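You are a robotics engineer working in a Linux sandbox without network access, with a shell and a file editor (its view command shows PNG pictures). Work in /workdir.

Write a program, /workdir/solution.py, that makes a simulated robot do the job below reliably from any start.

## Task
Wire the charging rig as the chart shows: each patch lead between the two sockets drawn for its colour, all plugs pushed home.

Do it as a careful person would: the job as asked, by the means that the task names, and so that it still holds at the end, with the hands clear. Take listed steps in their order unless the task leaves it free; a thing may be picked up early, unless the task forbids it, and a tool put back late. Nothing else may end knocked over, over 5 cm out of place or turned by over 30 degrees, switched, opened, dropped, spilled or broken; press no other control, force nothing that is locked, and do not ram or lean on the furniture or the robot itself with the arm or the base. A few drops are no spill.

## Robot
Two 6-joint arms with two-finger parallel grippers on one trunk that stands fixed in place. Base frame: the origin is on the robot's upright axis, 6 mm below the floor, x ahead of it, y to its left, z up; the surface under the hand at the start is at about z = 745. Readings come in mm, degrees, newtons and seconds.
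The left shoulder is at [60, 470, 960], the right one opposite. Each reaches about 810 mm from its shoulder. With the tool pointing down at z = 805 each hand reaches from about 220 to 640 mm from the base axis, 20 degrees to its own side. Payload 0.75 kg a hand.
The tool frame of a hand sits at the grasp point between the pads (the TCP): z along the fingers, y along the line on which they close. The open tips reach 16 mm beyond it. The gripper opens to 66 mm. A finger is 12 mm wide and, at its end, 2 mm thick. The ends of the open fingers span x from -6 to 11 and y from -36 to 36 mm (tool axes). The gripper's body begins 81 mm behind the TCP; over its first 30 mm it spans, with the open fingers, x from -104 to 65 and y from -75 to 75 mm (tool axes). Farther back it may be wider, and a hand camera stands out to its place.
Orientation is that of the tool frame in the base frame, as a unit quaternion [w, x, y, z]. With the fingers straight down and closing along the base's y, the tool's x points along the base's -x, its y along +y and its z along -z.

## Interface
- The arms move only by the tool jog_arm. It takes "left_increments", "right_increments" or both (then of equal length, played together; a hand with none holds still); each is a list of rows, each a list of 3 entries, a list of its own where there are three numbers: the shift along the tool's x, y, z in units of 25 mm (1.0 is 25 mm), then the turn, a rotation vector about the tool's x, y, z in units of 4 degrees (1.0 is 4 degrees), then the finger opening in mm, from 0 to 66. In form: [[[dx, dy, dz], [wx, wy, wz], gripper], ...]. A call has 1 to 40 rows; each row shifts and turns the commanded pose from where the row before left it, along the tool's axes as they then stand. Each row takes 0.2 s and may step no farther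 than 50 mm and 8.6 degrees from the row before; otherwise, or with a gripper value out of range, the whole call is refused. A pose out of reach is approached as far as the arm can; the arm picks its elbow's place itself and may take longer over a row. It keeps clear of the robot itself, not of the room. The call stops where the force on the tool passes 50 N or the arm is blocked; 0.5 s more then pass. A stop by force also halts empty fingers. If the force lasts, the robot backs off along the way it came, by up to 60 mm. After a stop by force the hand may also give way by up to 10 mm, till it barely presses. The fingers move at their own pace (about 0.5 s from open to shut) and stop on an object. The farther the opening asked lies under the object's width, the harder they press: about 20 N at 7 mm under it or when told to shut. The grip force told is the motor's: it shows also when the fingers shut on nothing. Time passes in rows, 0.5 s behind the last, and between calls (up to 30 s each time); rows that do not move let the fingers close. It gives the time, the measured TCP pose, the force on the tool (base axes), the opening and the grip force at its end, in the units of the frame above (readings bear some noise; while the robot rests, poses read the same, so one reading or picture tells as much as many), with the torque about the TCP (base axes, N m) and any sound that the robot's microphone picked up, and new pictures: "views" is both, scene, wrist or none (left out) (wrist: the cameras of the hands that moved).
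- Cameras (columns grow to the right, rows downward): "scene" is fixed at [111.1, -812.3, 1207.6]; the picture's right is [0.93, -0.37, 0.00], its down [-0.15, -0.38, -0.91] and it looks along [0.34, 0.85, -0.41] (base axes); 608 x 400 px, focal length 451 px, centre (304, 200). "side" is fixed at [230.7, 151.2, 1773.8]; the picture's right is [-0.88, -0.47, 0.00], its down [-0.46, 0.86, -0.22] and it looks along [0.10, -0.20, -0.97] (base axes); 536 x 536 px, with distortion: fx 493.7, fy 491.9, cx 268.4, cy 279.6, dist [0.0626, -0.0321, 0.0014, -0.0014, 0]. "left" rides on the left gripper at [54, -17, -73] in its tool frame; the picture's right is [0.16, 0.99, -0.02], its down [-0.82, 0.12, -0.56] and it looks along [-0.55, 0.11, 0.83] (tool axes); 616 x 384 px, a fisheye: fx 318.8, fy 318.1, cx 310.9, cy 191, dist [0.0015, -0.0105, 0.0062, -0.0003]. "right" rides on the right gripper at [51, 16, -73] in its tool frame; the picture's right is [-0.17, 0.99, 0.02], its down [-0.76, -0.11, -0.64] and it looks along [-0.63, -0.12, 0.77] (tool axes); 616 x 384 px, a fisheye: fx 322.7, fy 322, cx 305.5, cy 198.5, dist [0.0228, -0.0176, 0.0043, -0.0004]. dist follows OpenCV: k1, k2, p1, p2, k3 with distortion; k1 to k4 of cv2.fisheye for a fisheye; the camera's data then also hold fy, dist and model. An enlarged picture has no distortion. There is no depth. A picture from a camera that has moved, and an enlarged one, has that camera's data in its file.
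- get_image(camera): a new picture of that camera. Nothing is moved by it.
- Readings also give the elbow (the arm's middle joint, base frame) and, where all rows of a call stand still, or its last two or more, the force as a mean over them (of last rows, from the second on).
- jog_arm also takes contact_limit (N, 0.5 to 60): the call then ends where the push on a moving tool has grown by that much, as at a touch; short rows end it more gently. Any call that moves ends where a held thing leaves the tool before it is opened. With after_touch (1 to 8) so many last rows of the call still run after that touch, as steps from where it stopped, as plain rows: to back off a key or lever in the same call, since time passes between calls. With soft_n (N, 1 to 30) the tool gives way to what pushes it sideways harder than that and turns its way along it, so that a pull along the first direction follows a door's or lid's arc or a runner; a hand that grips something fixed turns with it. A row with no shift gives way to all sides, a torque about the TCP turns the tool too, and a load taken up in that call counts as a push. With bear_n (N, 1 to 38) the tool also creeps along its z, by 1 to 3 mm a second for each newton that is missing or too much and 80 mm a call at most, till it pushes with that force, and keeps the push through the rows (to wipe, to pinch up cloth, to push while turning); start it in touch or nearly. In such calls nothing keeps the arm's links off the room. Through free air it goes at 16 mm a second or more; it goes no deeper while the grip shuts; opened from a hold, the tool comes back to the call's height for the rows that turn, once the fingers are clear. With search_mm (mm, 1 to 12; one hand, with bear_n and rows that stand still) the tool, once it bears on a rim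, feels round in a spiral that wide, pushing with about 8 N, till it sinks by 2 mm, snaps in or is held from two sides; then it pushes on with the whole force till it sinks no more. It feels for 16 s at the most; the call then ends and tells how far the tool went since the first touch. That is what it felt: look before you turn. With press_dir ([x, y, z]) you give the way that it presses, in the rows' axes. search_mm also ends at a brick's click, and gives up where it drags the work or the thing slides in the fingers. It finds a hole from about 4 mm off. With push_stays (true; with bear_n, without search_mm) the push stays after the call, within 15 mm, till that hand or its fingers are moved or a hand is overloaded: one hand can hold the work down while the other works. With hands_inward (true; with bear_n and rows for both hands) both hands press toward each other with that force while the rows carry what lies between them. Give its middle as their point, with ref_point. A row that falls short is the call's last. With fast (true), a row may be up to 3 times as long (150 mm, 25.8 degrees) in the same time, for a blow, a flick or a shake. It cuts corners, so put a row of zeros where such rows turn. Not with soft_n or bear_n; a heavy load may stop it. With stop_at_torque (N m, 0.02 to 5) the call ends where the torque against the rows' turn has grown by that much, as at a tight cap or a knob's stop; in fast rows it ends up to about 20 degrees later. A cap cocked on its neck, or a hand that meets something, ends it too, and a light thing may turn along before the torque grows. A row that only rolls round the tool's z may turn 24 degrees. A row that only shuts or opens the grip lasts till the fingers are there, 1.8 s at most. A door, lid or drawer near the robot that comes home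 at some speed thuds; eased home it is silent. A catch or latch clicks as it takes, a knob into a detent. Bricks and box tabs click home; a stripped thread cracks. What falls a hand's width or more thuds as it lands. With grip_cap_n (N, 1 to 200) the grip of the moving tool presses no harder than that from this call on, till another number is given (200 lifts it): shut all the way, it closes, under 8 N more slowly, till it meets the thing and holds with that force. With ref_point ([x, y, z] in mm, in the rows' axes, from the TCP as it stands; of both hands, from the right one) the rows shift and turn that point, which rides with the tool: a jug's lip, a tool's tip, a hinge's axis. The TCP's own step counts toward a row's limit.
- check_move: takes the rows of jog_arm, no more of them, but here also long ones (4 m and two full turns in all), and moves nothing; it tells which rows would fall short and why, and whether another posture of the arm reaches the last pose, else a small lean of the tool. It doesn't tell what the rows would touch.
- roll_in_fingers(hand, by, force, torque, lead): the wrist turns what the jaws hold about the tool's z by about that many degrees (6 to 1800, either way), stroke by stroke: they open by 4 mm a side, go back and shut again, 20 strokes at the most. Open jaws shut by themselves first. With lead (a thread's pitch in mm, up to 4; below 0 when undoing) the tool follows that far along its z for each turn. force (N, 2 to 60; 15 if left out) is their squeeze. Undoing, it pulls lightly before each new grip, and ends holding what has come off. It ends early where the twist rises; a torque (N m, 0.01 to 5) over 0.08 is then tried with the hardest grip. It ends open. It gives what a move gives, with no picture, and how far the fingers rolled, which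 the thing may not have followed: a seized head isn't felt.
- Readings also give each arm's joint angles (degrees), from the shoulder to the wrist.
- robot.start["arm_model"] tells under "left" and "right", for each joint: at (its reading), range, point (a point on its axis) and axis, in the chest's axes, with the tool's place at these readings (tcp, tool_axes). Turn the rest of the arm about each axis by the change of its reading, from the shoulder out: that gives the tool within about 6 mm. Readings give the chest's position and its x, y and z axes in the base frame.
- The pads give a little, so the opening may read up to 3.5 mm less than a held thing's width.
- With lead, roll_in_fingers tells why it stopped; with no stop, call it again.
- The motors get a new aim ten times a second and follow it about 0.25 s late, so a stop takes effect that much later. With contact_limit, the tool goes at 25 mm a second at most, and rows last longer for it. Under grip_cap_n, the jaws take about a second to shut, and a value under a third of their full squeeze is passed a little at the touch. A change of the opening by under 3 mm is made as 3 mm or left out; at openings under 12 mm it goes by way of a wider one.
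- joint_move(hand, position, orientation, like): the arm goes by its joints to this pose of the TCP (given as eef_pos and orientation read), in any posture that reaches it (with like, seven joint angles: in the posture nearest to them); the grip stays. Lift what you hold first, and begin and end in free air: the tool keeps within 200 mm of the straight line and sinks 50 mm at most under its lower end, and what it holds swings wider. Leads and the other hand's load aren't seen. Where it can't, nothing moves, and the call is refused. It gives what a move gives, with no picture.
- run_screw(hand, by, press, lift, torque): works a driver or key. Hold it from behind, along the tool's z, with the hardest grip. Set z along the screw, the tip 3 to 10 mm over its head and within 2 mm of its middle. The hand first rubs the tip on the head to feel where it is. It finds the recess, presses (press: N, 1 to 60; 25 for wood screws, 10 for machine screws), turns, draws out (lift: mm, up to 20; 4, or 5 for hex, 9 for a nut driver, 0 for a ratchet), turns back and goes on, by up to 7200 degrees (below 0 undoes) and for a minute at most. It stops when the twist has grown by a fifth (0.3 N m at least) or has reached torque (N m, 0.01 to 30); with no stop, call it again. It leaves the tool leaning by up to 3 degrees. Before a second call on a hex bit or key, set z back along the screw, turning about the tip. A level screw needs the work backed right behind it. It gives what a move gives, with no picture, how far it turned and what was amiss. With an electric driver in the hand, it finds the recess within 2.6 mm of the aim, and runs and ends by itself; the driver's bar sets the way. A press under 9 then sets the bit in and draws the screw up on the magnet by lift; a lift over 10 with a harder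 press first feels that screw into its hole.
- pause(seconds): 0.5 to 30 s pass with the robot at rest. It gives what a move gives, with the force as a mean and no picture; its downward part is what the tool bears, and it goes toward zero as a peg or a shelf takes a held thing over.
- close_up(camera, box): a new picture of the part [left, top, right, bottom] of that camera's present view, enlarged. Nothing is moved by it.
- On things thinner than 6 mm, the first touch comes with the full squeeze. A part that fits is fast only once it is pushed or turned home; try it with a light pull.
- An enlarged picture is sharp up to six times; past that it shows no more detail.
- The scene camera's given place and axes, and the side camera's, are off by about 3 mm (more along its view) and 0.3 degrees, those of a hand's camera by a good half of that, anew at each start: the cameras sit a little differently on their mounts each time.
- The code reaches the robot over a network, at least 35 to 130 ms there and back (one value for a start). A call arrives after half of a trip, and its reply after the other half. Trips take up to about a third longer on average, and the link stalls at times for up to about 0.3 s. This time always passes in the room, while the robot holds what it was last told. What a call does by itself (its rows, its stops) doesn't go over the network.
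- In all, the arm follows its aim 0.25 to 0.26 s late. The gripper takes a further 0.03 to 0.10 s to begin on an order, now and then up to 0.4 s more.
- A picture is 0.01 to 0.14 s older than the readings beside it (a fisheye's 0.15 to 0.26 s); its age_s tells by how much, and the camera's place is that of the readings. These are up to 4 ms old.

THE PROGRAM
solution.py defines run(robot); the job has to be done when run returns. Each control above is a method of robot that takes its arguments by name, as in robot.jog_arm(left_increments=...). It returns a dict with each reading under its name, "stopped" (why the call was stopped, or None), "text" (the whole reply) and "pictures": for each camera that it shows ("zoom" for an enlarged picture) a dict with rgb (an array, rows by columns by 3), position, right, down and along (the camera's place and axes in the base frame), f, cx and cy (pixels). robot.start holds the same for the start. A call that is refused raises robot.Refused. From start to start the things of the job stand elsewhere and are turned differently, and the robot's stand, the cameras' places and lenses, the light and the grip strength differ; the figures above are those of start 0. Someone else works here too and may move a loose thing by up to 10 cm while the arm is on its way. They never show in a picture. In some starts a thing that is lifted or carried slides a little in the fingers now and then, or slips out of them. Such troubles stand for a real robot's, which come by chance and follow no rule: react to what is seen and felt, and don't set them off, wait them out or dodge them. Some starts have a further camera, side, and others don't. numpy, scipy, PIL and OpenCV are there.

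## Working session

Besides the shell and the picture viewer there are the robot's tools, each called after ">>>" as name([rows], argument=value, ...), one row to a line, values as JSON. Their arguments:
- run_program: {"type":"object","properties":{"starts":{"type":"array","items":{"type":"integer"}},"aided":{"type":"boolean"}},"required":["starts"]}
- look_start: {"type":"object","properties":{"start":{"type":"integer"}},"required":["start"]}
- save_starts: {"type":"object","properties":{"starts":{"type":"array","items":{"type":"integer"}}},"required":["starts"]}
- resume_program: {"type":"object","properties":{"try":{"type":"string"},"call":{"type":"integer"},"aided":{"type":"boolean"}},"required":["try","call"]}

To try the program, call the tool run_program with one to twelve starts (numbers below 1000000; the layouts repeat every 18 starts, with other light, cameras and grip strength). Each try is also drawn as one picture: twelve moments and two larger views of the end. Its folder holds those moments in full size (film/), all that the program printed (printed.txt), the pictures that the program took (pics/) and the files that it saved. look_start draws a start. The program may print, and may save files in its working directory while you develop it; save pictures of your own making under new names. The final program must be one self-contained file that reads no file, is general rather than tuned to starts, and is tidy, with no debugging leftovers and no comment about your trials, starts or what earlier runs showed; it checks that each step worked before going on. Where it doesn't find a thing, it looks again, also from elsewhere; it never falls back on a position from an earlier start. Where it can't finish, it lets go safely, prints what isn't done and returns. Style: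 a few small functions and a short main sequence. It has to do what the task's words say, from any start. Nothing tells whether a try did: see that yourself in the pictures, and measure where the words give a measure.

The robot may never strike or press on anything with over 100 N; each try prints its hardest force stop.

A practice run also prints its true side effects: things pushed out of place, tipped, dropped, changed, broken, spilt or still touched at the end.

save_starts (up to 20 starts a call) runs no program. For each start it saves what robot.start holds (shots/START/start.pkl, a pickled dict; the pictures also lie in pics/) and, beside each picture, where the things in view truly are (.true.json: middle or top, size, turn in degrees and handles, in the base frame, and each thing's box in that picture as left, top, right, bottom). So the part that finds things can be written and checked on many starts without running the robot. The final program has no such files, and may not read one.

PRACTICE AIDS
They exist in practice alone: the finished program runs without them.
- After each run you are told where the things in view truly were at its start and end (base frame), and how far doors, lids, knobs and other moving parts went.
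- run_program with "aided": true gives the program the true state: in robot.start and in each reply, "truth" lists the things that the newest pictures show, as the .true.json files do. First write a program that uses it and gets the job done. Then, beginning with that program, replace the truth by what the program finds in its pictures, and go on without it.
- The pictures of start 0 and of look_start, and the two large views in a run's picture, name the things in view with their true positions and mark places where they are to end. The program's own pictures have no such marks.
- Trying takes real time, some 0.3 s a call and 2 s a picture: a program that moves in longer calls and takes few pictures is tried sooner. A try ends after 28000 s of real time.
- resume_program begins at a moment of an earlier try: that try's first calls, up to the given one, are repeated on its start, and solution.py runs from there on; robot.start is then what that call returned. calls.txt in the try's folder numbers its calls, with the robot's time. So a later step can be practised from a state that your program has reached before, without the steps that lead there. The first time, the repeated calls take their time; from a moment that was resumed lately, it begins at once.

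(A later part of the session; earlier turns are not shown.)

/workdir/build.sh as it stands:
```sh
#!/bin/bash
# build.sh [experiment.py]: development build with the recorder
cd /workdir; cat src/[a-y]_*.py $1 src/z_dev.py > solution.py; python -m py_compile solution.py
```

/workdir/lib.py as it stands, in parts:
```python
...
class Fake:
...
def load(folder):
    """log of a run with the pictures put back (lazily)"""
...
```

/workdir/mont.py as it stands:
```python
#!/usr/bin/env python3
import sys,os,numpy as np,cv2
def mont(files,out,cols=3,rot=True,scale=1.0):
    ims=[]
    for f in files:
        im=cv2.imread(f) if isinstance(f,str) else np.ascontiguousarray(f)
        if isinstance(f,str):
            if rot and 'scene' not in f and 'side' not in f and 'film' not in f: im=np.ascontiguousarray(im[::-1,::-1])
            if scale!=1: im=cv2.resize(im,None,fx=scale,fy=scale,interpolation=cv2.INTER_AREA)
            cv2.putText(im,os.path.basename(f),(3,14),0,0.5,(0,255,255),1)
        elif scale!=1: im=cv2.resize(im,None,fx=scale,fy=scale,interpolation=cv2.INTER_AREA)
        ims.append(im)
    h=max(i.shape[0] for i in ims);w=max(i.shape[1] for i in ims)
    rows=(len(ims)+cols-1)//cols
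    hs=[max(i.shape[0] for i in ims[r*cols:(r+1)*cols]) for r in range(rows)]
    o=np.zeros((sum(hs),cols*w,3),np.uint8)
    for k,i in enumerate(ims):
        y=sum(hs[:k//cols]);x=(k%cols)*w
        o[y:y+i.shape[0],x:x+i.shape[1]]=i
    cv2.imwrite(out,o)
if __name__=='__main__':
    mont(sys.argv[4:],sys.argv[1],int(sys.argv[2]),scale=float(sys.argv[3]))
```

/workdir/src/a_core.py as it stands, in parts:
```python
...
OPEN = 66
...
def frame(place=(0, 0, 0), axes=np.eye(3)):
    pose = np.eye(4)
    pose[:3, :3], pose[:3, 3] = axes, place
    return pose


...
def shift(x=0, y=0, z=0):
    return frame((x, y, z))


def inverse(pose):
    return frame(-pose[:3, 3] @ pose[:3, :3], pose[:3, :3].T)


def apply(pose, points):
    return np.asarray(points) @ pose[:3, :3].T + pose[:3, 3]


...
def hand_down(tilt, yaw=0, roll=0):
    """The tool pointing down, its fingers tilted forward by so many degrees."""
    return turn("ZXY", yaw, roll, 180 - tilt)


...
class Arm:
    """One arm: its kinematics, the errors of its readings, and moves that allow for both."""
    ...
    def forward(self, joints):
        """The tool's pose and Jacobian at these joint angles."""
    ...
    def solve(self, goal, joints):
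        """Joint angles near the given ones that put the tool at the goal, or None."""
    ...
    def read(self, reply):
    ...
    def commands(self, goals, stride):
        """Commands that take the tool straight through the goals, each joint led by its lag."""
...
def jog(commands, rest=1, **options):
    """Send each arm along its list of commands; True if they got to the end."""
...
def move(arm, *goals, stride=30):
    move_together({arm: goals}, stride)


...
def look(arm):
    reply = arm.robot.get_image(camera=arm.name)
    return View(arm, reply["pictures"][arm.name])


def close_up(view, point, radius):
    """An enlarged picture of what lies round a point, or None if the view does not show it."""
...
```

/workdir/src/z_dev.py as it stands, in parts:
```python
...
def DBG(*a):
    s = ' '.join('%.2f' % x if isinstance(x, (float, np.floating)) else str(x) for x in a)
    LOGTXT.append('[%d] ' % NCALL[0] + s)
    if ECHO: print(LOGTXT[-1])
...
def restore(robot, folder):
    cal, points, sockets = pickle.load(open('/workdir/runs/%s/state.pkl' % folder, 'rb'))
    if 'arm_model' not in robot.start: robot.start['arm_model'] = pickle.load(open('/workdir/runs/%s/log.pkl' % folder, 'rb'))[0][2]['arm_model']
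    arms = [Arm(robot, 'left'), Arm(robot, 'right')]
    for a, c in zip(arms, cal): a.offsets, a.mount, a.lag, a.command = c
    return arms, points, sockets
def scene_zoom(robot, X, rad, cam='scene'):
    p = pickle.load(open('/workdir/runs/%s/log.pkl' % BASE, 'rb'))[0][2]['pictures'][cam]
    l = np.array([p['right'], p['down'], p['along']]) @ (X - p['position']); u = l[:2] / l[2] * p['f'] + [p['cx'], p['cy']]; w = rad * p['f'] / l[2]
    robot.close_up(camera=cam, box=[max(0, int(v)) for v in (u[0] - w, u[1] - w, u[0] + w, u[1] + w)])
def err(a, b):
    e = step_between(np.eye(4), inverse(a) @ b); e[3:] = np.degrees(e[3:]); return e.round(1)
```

```bash
cd /workdir; cat runs/011_start0/dbg.txt; ls runs/011_start0/pics/*.png | xargs -n1 basename | tr '\n' ' '; python mont.py tmp/m.png 4 0.7 runs/011_start0/pics/*zoom.png
```

```text
[3] spot red [499.97  99.24  16.     1.21]
[4] down 30 [ 1.6 -4.2 34.  -0.8 -0.1 -0.4] [ 0.9 -0.9  2.2]
[5] down 15 [-0.5 -1.7 17.1 -0.6 -0.3  0. ] [ 0.2 -0.2  1.7]
[6] down 6 [-0.8  2.3  2.5  0.5 -0.  -0. ] [-5.7  6.5  2.8]
[7] down 3 [-0.2  2.2  1.   0.1  0.3  0.2] [-6.1  7.1  2.7]
[8] down 0 [ 0.4  1.1  0.5 -0.  -0.2  0.1] [-4.7  5.6  3.2]
[9] down -3 [ 0.4  0.9 -0.5  0.1 -0.1  0. ] [-6.6  8.3  6.3]
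[10] down -6 [ 0.5  0.4 -0.6 -0.  -0.1 -0.2] [-13.   15.1  11.6]
[14] gap 11.30 19.80 [ 1.4 -1.  -0.3 -0.1 -0.4 -0.3]
[17] G [-19.74   0.    12.56] 30.42
[22] near 45 [-45.8  -0.6  -2.6   0.4   0.3   0.3] [ 6.4 -8.4 -5.4] 11.30
[25] near 35 [-34.9   0.6   0.3  -0.2  -0.2   0. ] [-5.7  4.9  2.4] 11.30
[26] near 30 [-30.1   0.6   0.1  -0.4   0.3  -0.3] [-7.   5.8  2.3] 11.30
[29] near 26 [-26.    0.3   0.4   0.1  -0.1  -0.3] [-5.6  6.4  1.9] 11.30
[30] near 23 [-23.1  -0.4   0.6  -0.2  -0.3  -0. ] [-6.1  6.7  1.4] 11.30
[31] near 21 [-21.2   0.5   0.4   0.2   0.1   0.3] [-5.9  6.   1.4] 11.30
[34] cpu 0.48
117_left.png 118_zoom.png 128_left.png 129_zoom.png 130_zoom.png 132_left.png 133_zoom.png 134_zoom.png 136_left.png 137_zoom.png 138_zoom.png 140_left.png 142_zoom.png 145_left.png 146_zoom.png 150_left.png 151_zoom.png 152_zoom.png 
```

View /workdir/tmp/m.png

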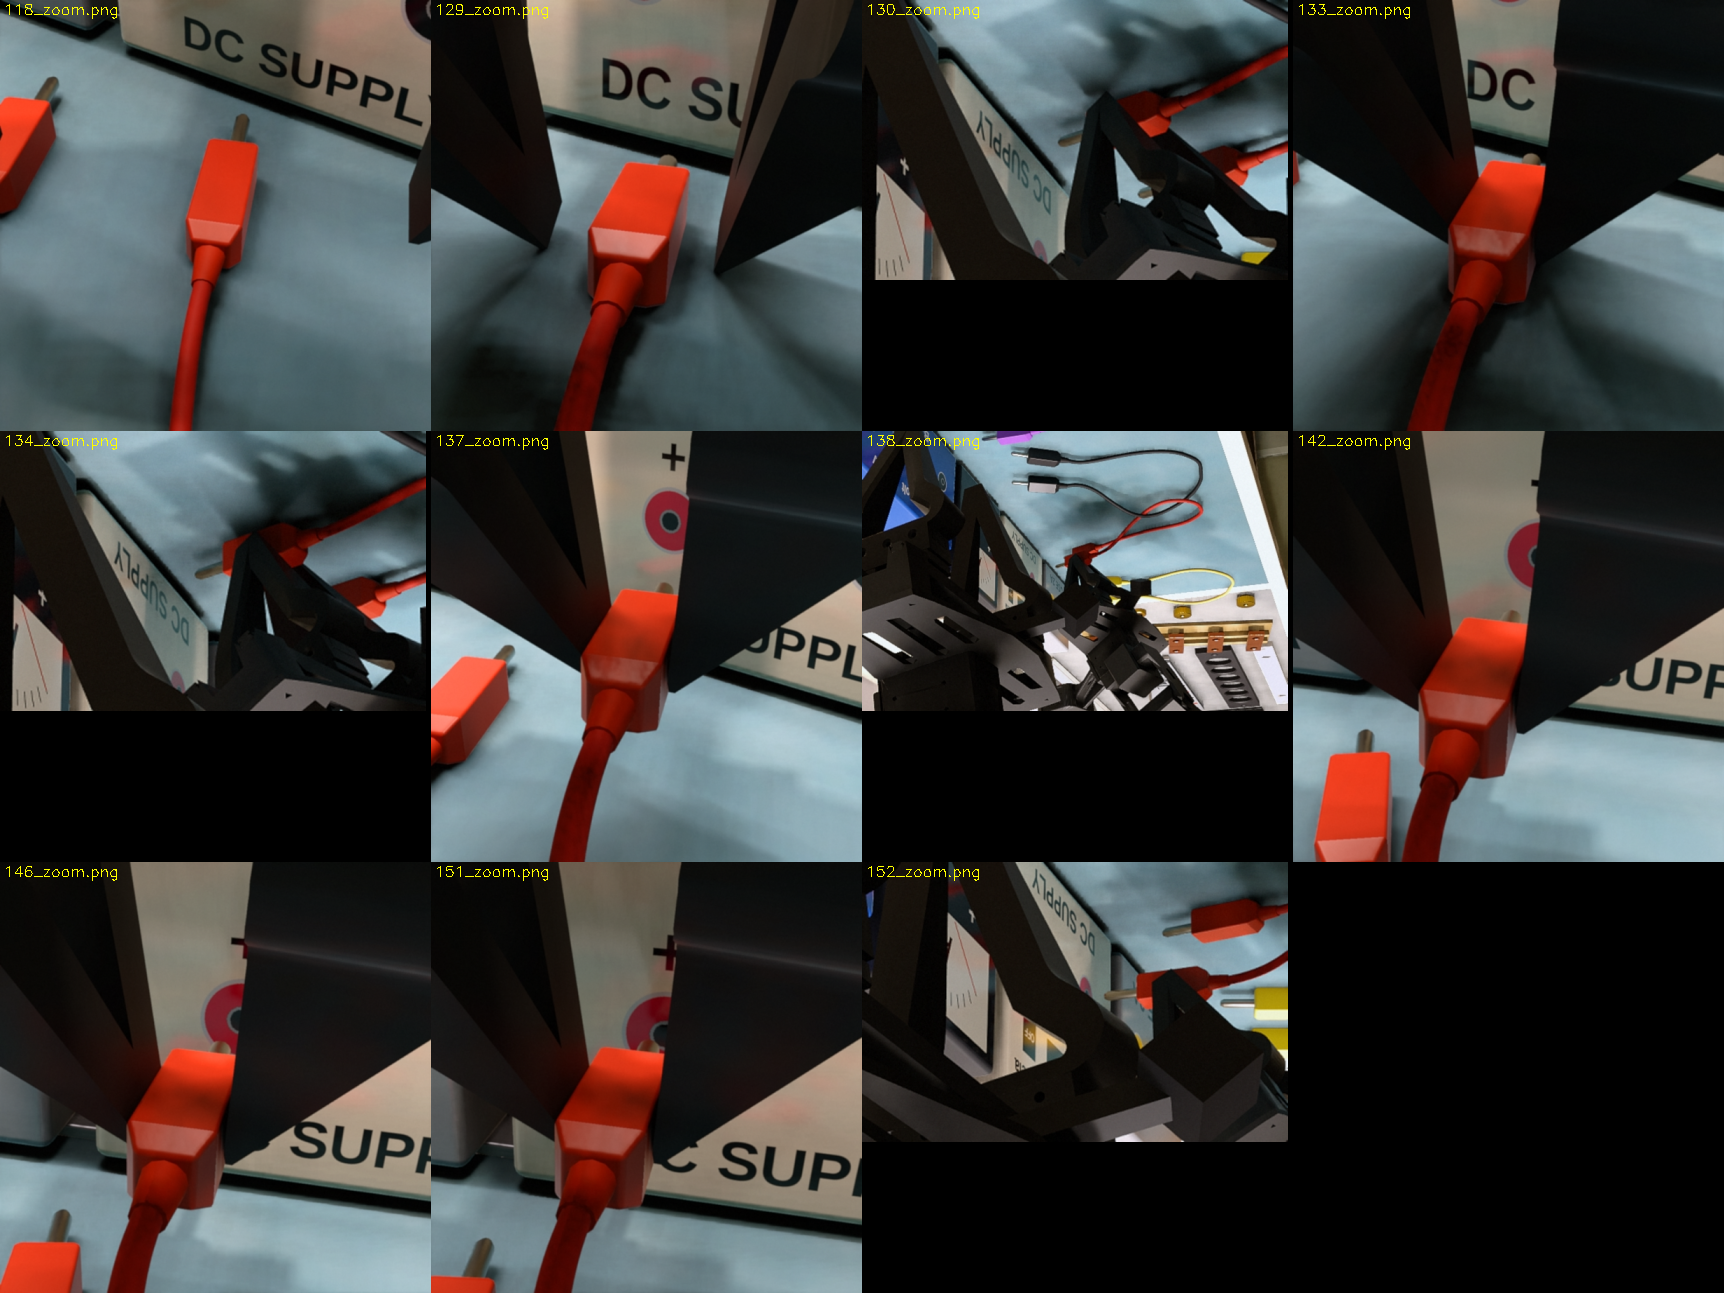

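```bash
cd /workdir; head -2 runs/011_start0/calls.txt; tail -2 runs/011_start0/calls.txt; python - <<'E'
import pickle
l=pickle.load(open('runs/011_start0/log.pkl','rb'));print('arm_model' in l[0][2], l[0][2].keys())
E
cat > e3.py <<'E'

BASE = '010_start0'
def run(robot):
    arms, G, S = restore(robot, '011_start0'); arm = arms[0]; arm.opening = 0
    for d in range(19, -14, -2):
        jog({arm: arm.commands([S[2] @ shift(-d) @ G], 50)}, rest=2)
        DBG('in', d, err(S[2], arm.pose @ inverse(G)), arm.force, arm.gap, [l for l in robot.last['text'].split('\n') if 'sound' in l or 'hear' in l])
        if d in (17, 13, 7, 1, -5, -13):
            v = look(arm); DBG([(t['centre'], t['yaw'], t['tilt']) for t in robot.last['truth'] if t['name'] == 'red patch plug']); close_up(v, apply(arm.pose @ inverse(G), (-10, 0, 0)), 30); scene_zoom(robot, apply(S[2], (-20, 0, 0)), 40)
    arm.opening = 24
    jog({arm: [arm.forward(arm.joints)[0]]}, rest=3)
    move(arm, shift(-20, 0, 40) @ arm.pose, stride=10)
    arm.opening = OPEN
    move(arm, S[2] @ shift(-30, 0, 60) @ hand_down(5))
    v = look(arm); close_up(v, apply(S[2], (-10, 0, 0)), 30); scene_zoom(robot, apply(S[2], (-20, 0, 0)), 40)
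E
./build.sh e3.py; sed -i "s/'side' not in f and 'film' not in f/'side' not in f and 'film' not in f and not ('zoom' in f and im.shape[0]<=400 and im.shape[1]<=608)/" mont.py
```

```text
1 3.2 s jog_arm
2 3.3 s get_image
128 152.3 s close_up
129 152.4 s close_up
True dict_keys(['stopped', 'text', 't', 'left_eef_pos', 'left_orientation', 'left_ft_force', 'left_mean force', 'left_ft_torque', 'left_opening', 'left_grip_force', 'left_joint angles', 'left_elbow', 'right_eef_pos', 'right_orientation', 'right_ft_force', 'right_mean force', 'right_ft_torque', 'right_opening', 'right_grip_force', 'right_joint angles', 'right_elbow', "right joints allow a turn about the tool's z of", 'chest position', 'chest axes', 'truth', 'pictures', 'arm_model'])
```

>>> resume_program(try="011_start0", call=129, aided=true)

```text
start 0: the program ran to its end; ended at 180 s after 41 calls; force stops 0; side effects: none; picture: runs/012_start0/film.png
truly, at the start (base frame, mm): red patch lead middle [380.0, 96.0, 749.0]; red patch plug middle [471.0, 149.0, 752.0], turned -73.0 degrees; red patch plug middle [480.0, 95.0, 752.0], turned -74.0 degrees; yellow patch lead middle [392.0, 309.0, 748.0]; yellow patch plug middle [497.0, 294.0, 752.0], turned -112.0 degrees; yellow patch plug middle [478.0, 246.0, 752.0], turned -112.0 degrees; purple patch lead middle [338.0, -138.0, 748.0]; purple patch plug middle [439.0, -121.0, 752.0], turned -95.0 degrees; purple patch plug middle [434.0, -173.0, 752.0], turned -95.0 degrees; black patch lead middle [360.0, 9.0, 749.0]; black patch plug middle [458.0, -29.0, 752.0], turned -124.0 degrees; black patch plug middle [430.0, -74.0, 752.0], turned -127.0 degrees; blue patch lead middle [280.0, -362.0, 749.0]; blue patch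 plug middle [378.0, -331.0, 752.0], turned -87.0 degrees; blue patch plug middle [379.0, -383.0, 752.0], turned -89.0 degrees; green patch lead middle [296.0, -291.0, 748.0]
truly, at the end (base frame, mm): red patch lead middle [395.0, 121.0, 762.0]; red patch plug middle [471.0, 147.0, 752.0], turned -91.0 degrees; red patch plug middle [509.0, 118.0, 790.0], turned -93.0 degrees; yellow patch lead middle [392.0, 309.0, 748.0]; yellow patch plug middle [497.0, 294.0, 752.0], turned -112.0 degrees; yellow patch plug middle [478.0, 246.0, 752.0], turned -112.0 degrees; purple patch lead middle [338.0, -138.0, 748.0]; purple patch plug middle [439.0, -121.0, 752.0], turned -95.0 degrees; purple patch plug middle [434.0, -173.0, 752.0], turned -95.0 degrees; black patch lead middle [378.0, 34.0, 755.0]; black patch plug middle [465.0, -9.0, 752.0], turned -141.0 degrees; black patch plug middle [430.0, -74.0, 752.0], turned -136.0 degrees; blue patch lead middle [280.0, -362.0, 749.0]; blue patch plug middle [378.0, -331.0, 752.0], turned -87.0 degrees; blue patch plug middle [379.0, -383.0, 752.0], turned -89.0 degrees; green patch lead middle [296.0, -291.0, 748.0]
```

```bash
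cd /workdir; cat runs/012_start0/dbg.txt; python mont.py tmp/m.png 4 0.7 runs/012_start0/pics/*zoom.png
```

```text
[1] in 19 [-18.7  -0.5  -0.3  -0.1   0.3   0.1] [-6.3  5.1  2.2] 11.30 []
[2] in 17 [-16.1  -0.2  -0.6  -0.2   0.    0.1] [-4.9  4.7  2.9] 11.30 []
[3] [([470.0, 147.0, 752.0], -87.0, 90), ([490.0, 121.0, 789.0], -94.0, 90)]
[6] in 15 [-15.4  -0.   -0.7   0.1   0.3  -0.1] [-6.8  6.9  2. ] 11.30 []
[7] in 13 [-12.4  -0.4  -0.4  -0.1  -0.1  -0. ] [-6.9  5.   3.5] 11.30 []
[8] [([470.0, 147.0, 752.0], -89.0, 90), ([494.0, 121.0, 789.0], -94.0, 90)]
[11] in 11 [-10.6  -1.1  -0.   -0.2   0.2  -0.1] [-6.6  5.2  1.5] 11.30 []
[12] in 9 [-9.5 -1.2 -0.3 -0.   0.2  0. ] [-10.3   7.6   3.1] 11.00 []
[13] in 7 [-8.3 -1.2 -0.3  0.2  0.  -0.3] [-10.    5.9   4.7] 11.00 []
[14] [([470.0, 147.0, 752.0], -90.0, 90), ([498.0, 119.0, 789.0], -94.0, 90)]
[17] in 5 [-7.9 -1.3 -0.2 -0.   0.1  0.1] [-14.5  10.2   7. ] 11.30 []
[18] in 3 [-4.2 -1.4 -0.1 -0.2  0.2  0.3] [-10.9   9.8   5.6] 11.30 []
[19] in 1 [-3.7 -1.5 -0.3 -0.   0.1  0.1] [-12.5  11.2   5.7] 11.30 []
[20] [([470.0, 147.0, 752.0], -90.0, 90), ([502.0, 119.0, 790.0], -94.0, 90)]
[23] in -1 [-2.9 -1.3 -0.1 -0.3  0.6  0. ] [-17.   13.2   7.1] 11.30 []
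[24] in -3 [-2.5 -1.3 -0.2  0.2  0.4  0.3] [-17.1  12.1   8.2] 11.30 []
[25] in -5 [-1.9 -1.7 -0.6 -0.1  0.9  0.5] [-22.6  15.1  14. ] 11.30 []
[26] [([470.0, 147.0, 752.0], -91.0, 90), ([504.0, 118.0, 790.0], -93.0, 90)]
[29] in -7 [-0.9 -1.7 -0.5 -0.1  0.8  0.6] [-30.2  19.7  14. ] 11.30 []
[30] in -9 [ 0.6 -1.8 -0.5  0.3  0.9  0.2] [-30.8  20.9  13.4] 11.30 []
[31] in -11 [ 2.5 -1.8 -0.7  0.5  0.9  0.1] [-31.6  22.4  16.2] 11.30 ['heard: snap']
[32] in -13 [ 3.  -1.9 -0.8  0.4  1.  -0. ] [-32.   22.5  15.1] 11.30 []
[33] [([471.0, 147.0, 752.0], -91.0, 90), ([509.0, 118.0, 790.0], -93.0, 91)]
[41] cpu 0.33
```

View /workdir/tmp/m.png

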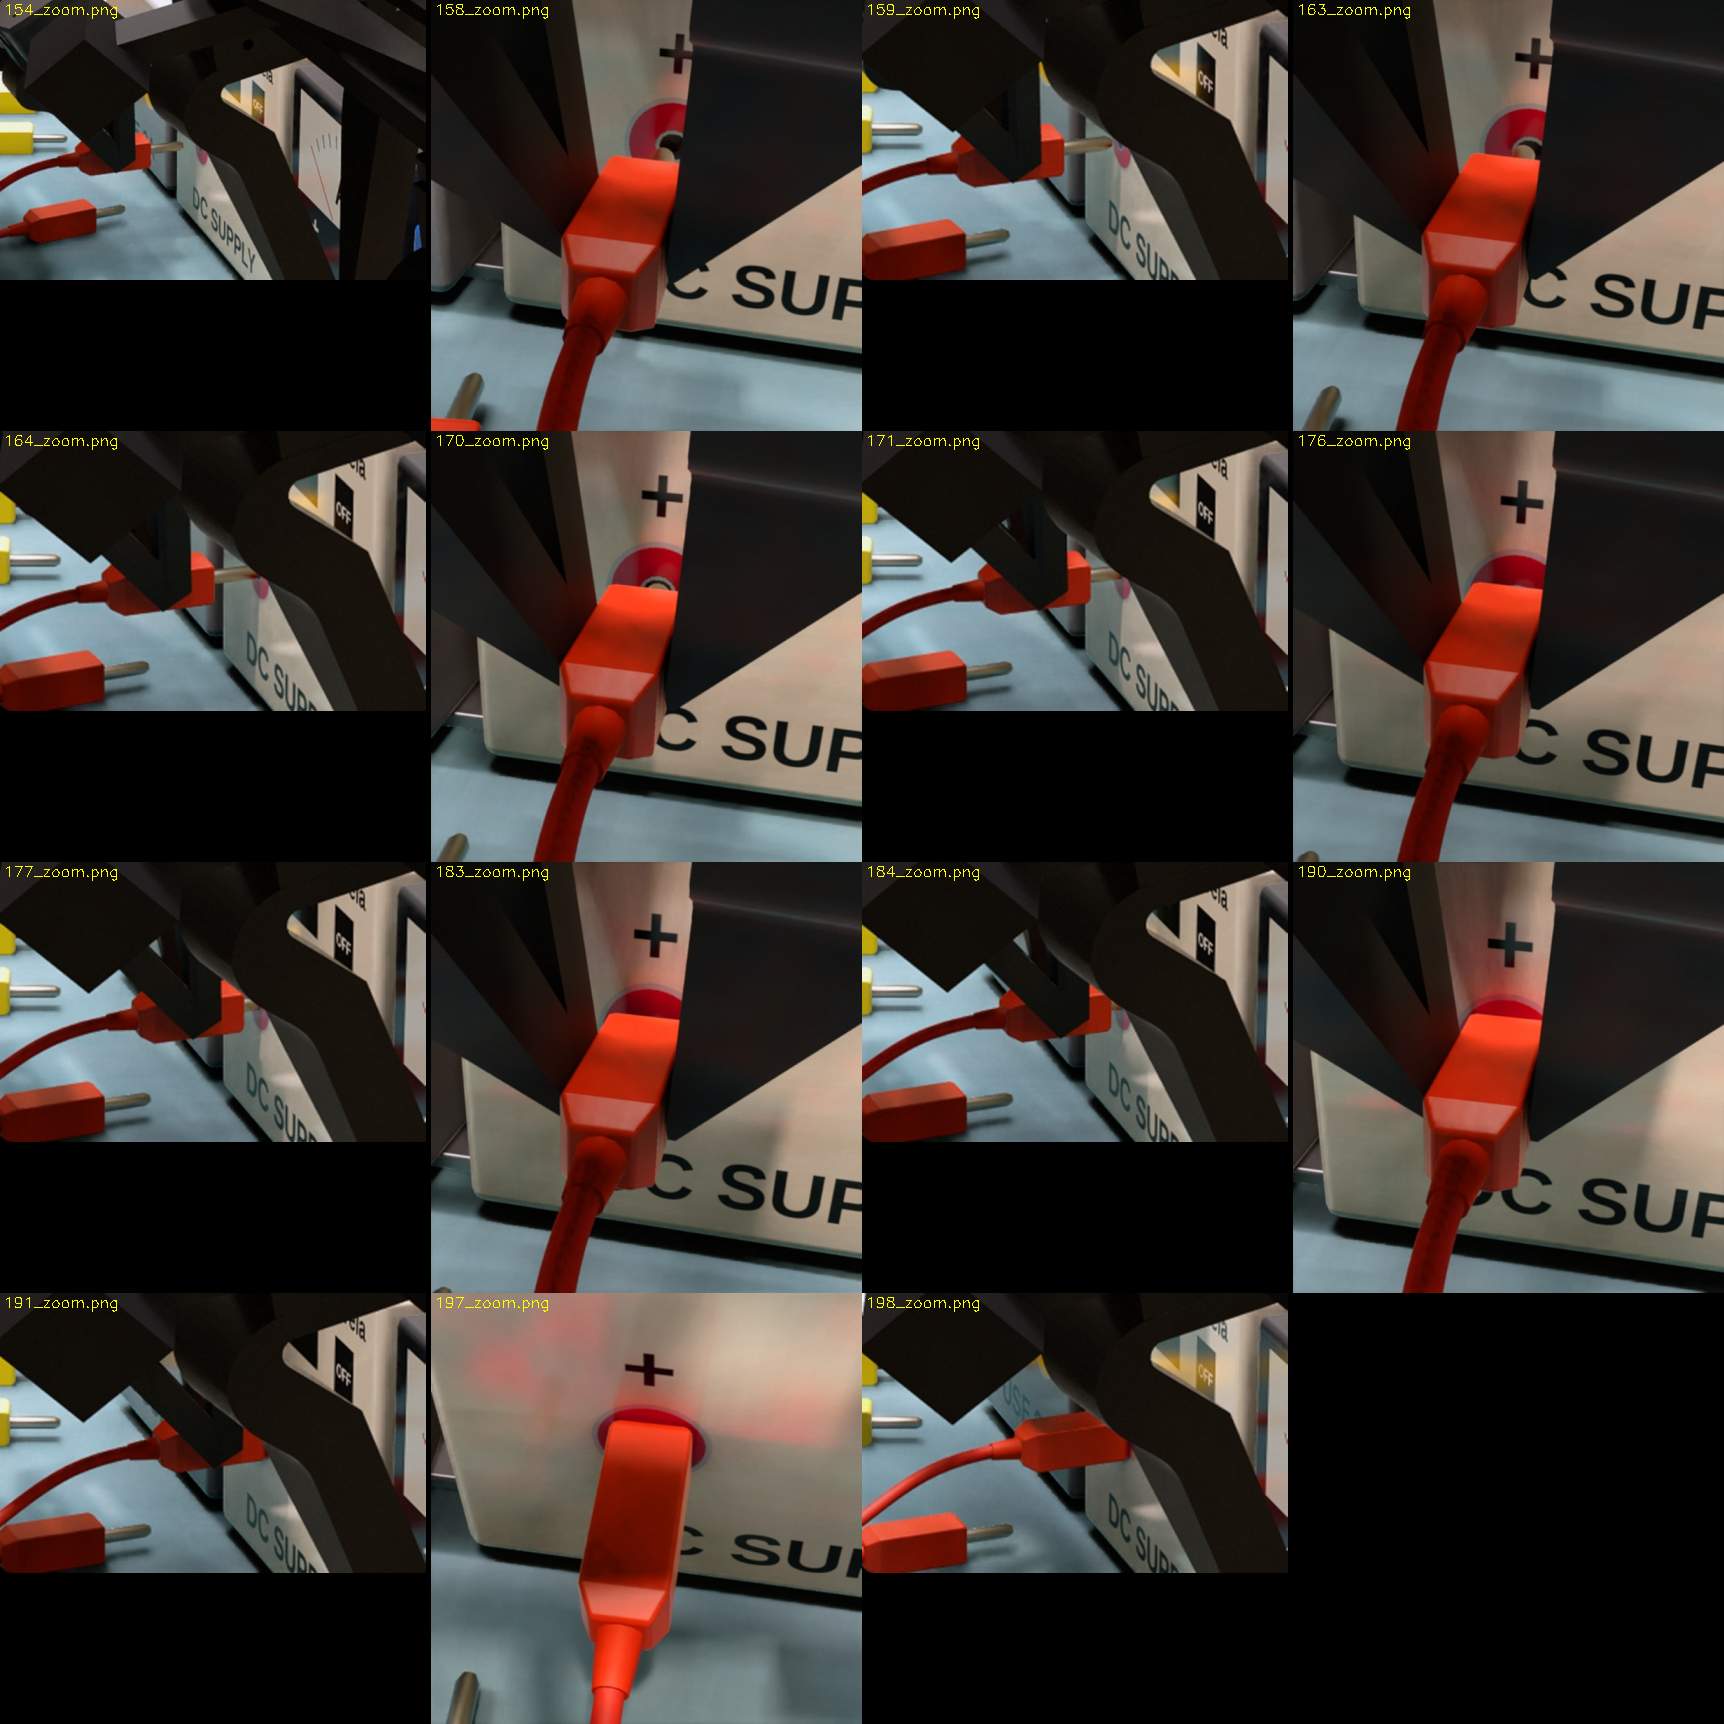

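```bash
cd /workdir; cat > t4.py <<'E'
from lib import *
def pairs(folder,cmd=None):
    L=pickle.load(open(f'runs/{folder}/log.pkl','rb'));out={}
    for h in('left','right'):
        a=Arm(Fake(L[0][2]),h);D=[];T=[]
        w,x,y,z=L[0][2][h+'_orientation']
        C=a.command if cmd is None else cmd[h=='right'][3]
        for n,kw,r in L:
            if h+'_increments' in kw:
                for row in kw[h+'_increments']: C=C@frame(np.array(row[0])*25,Rotation.from_rotvec(np.radians(row[1])*4).as_matrix())
                a.read(r);q=a.solve(C,a.joints)
                if 'heard' in r['text']: print({k:v for k,v in r.items() if 'hear' in k})
                D.append(np.degrees(q-a.joints));T.append(-a.forward(a.joints)[1].T@np.r_[r[h+'_ft_force'],np.array(r[h+'_ft_torque'])*1000]/1000)
        if D:
            D=np.array(D);T=np.array(T);f=[np.polyfit(D[:,j],T[:,j],1) for j in range(6)]
            print(folder,h,'K Nm/rad',np.array(f)[:,0]*57.3,'off',np.array(f)[:,1],'r',np.array([np.corrcoef(D[:,j],T[:,j])[0,1] for j in range(6)]))
            out[h]=np.c_[D,T]
    return out
pairs('010_start0');pairs('010_start4');pairs('009_start9');pairs('009_start12');pairs('009_start15')
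print(pairs('012_start0',pickle.load(open('runs/011_start0/state.pkl','rb'))[0])['left'])
E
python t4.py
```

```text
010_start0 left K Nm/rad [ 18.09   3.62 114.3    6.47   0.37  -0.48] off [ 0.08 -0.35 -0.72  0.04 -0.72  0.  ] r [ 0.12  0.06  0.43  0.31  0.   -0.12]
010_start0 right K Nm/rad [ 41.17  13.29 132.8   -0.16  32.51  -0.49] off [ 0.25 -0.41 -0.77 -0.07 -0.63 -0.  ] r [ 0.25  0.23  0.52 -0.01  0.16 -0.14]
010_start4 left K Nm/rad [ 44.46   1.99 234.54   4.71 -91.23   0.81] off [-0.   -0.21  0.05  0.05 -0.48 -0.01] r [ 0.29  0.04  0.83  0.34 -0.38  0.23]
010_start4 right K Nm/rad [ -2.07  -7.24 229.79  -5.12 -32.49  -0.71] off [ 0.06 -0.43 -0.36 -0.12 -0.61 -0.  ] r [-0.01 -0.11  0.8  -0.17 -0.11 -0.17]
009_start9 left K Nm/rad [ 47.99  -5.26 257.59   1.16 -55.07  -0.03] off [ 0.07 -0.36 -0.69 -0.01 -0.98  0.  ] r [ 0.25 -0.1   0.84  0.06 -0.19 -0.01]
009_start9 right K Nm/rad [ 19.2    9.33 247.99  -2.92  -8.12   0.97] off [-0.04 -0.08  0.94 -0.12  0.01 -0.01] r [ 0.13  0.21  0.88 -0.2  -0.04  0.36]
009_start12 left K Nm/rad [ 46.37  -0.17 125.63   3.01 -56.69   2.04] off [-0.11 -0.17 -0.86  0.04 -0.59 -0.  ] r [ 0.27 -0.    0.46  0.15 -0.22  0.42]
009_start12 right K Nm/rad [109.31  -2.71 186.67  10.52   8.33   0.32] off [ 0.01 -0.01 -0.12  0.02 -0.15 -0.02] r [ 0.57 -0.04  0.67  0.24  0.04  0.04]
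009_start15 left K Nm/rad [  11.81    6.22  295.46    1.67 -168.09    0.72] off [ 0.09 -0.37 -0.53  0.   -0.88 -0.01] r [ 0.06  0.09  0.87  0.11 -0.51  0.25]
009_start15 right K Nm/rad [  3.84   9.02 151.97   2.58  -6.11   2.99] off [ 0.04 -0.17  0.3   0.01 -0.1  -0.02] r [ 0.03  0.14  0.76  0.08 -0.04  0.44]
{'heard': 'snap'}
012_start0 left K Nm/rad [ 70.03  55.41 321.78  65.26 173.83   7.16] off [ 0.01  0.02  0.42  0.24 -1.43 -0.04] r [0.62 0.53 0.94 0.74 0.88 0.77]
[[-0.06  0.81 -0.29 -0.74 -0.46  0.49  0.06 -0.23 -2.33 -0.27 -1.43  0.02]
 [-0.01  0.81 -0.47 -0.77 -0.11  0.37  0.41  0.34 -1.67 -0.2  -1.24 -0.02]
 [-0.12  0.84 -0.43 -0.53  0.1   0.51  0.43 -0.24 -2.6  -0.26 -1.34  0.05]
 [-0.11  0.83 -0.53 -0.43 -0.15  0.16 -0.15  0.42 -2.03 -0.32 -1.38 -0.01]
 [-0.05  0.86 -0.32 -0.82  0.35  0.76 -0.22 -0.33 -2.29 -0.39 -1.02  0.03]
 [-0.24  0.83 -0.38 -0.84  0.14  0.45 -0.41 -0.1  -3.26 -0.51 -1.67  0.01]
 [-0.34  0.93 -0.62 -0.51 -0.42  0.11 -0.73  0.65 -2.62 -0.57 -1.74 -0.09]
 [-0.45  1.09 -0.88 -0.08  0.21 -0.45 -0.71  1.31 -3.69 -0.6  -2.27 -0.01]
 [-0.28  0.9  -0.42 -0.53 -0.55 -0.1   0.48  0.92 -3.19 -0.33 -2.18 -0.03]
 [-0.45  1.06 -0.83 -0.55 -0.44 -0.44  0.63  0.63 -3.9  -0.56 -2.55 -0.14]
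 [-0.33  1.26 -0.99 -1.   -0.38  0.35 -0.19  0.78 -4.95 -0.65 -3.05 -0.01]
 [-0.7   1.25 -1.06 -0.6  -0.29 -0.65 -0.63  1.49 -4.36 -0.85 -2.82 -0.13]
 [-0.67  1.34 -1.11 -0.96 -0.98 -0.23 -1.09  3.56 -4.8  -0.75 -3.87 -0.07]
 [-0.75  1.46 -1.33 -1.3  -0.96 -0.56 -1.76  2.41 -7.55 -1.47 -4.94 -0.18]
 [-0.85  1.43 -1.28 -1.14 -1.23 -0.23 -1.6   1.9  -8.13 -1.38 -5.17 -0.02]
 [-0.88  1.4  -1.27 -1.05 -1.29 -0.18 -1.06  3.02 -7.96 -1.25 -5.65 -0.03]
 [-0.92  1.62 -1.66 -1.15 -1.07 -0.13 -1.15  2.39 -8.38 -1.37 -5.69 -0.06]
 [ 0.27 -0.3   0.23 -0.52  0.32  0.2  -0.12  0.76  1.94  0.29  1.07  0.01]
 [ 0.24 -1.56 -0.03 -0.3   0.67  0.17 -0.82 -0.67  2.11  0.18  1.73  0.06]
 [-0.17  0.98 -0.82 -0.25  0.35  0.24  0.37 -1.37 -3.38  0.05 -2.25  0.  ]]
```

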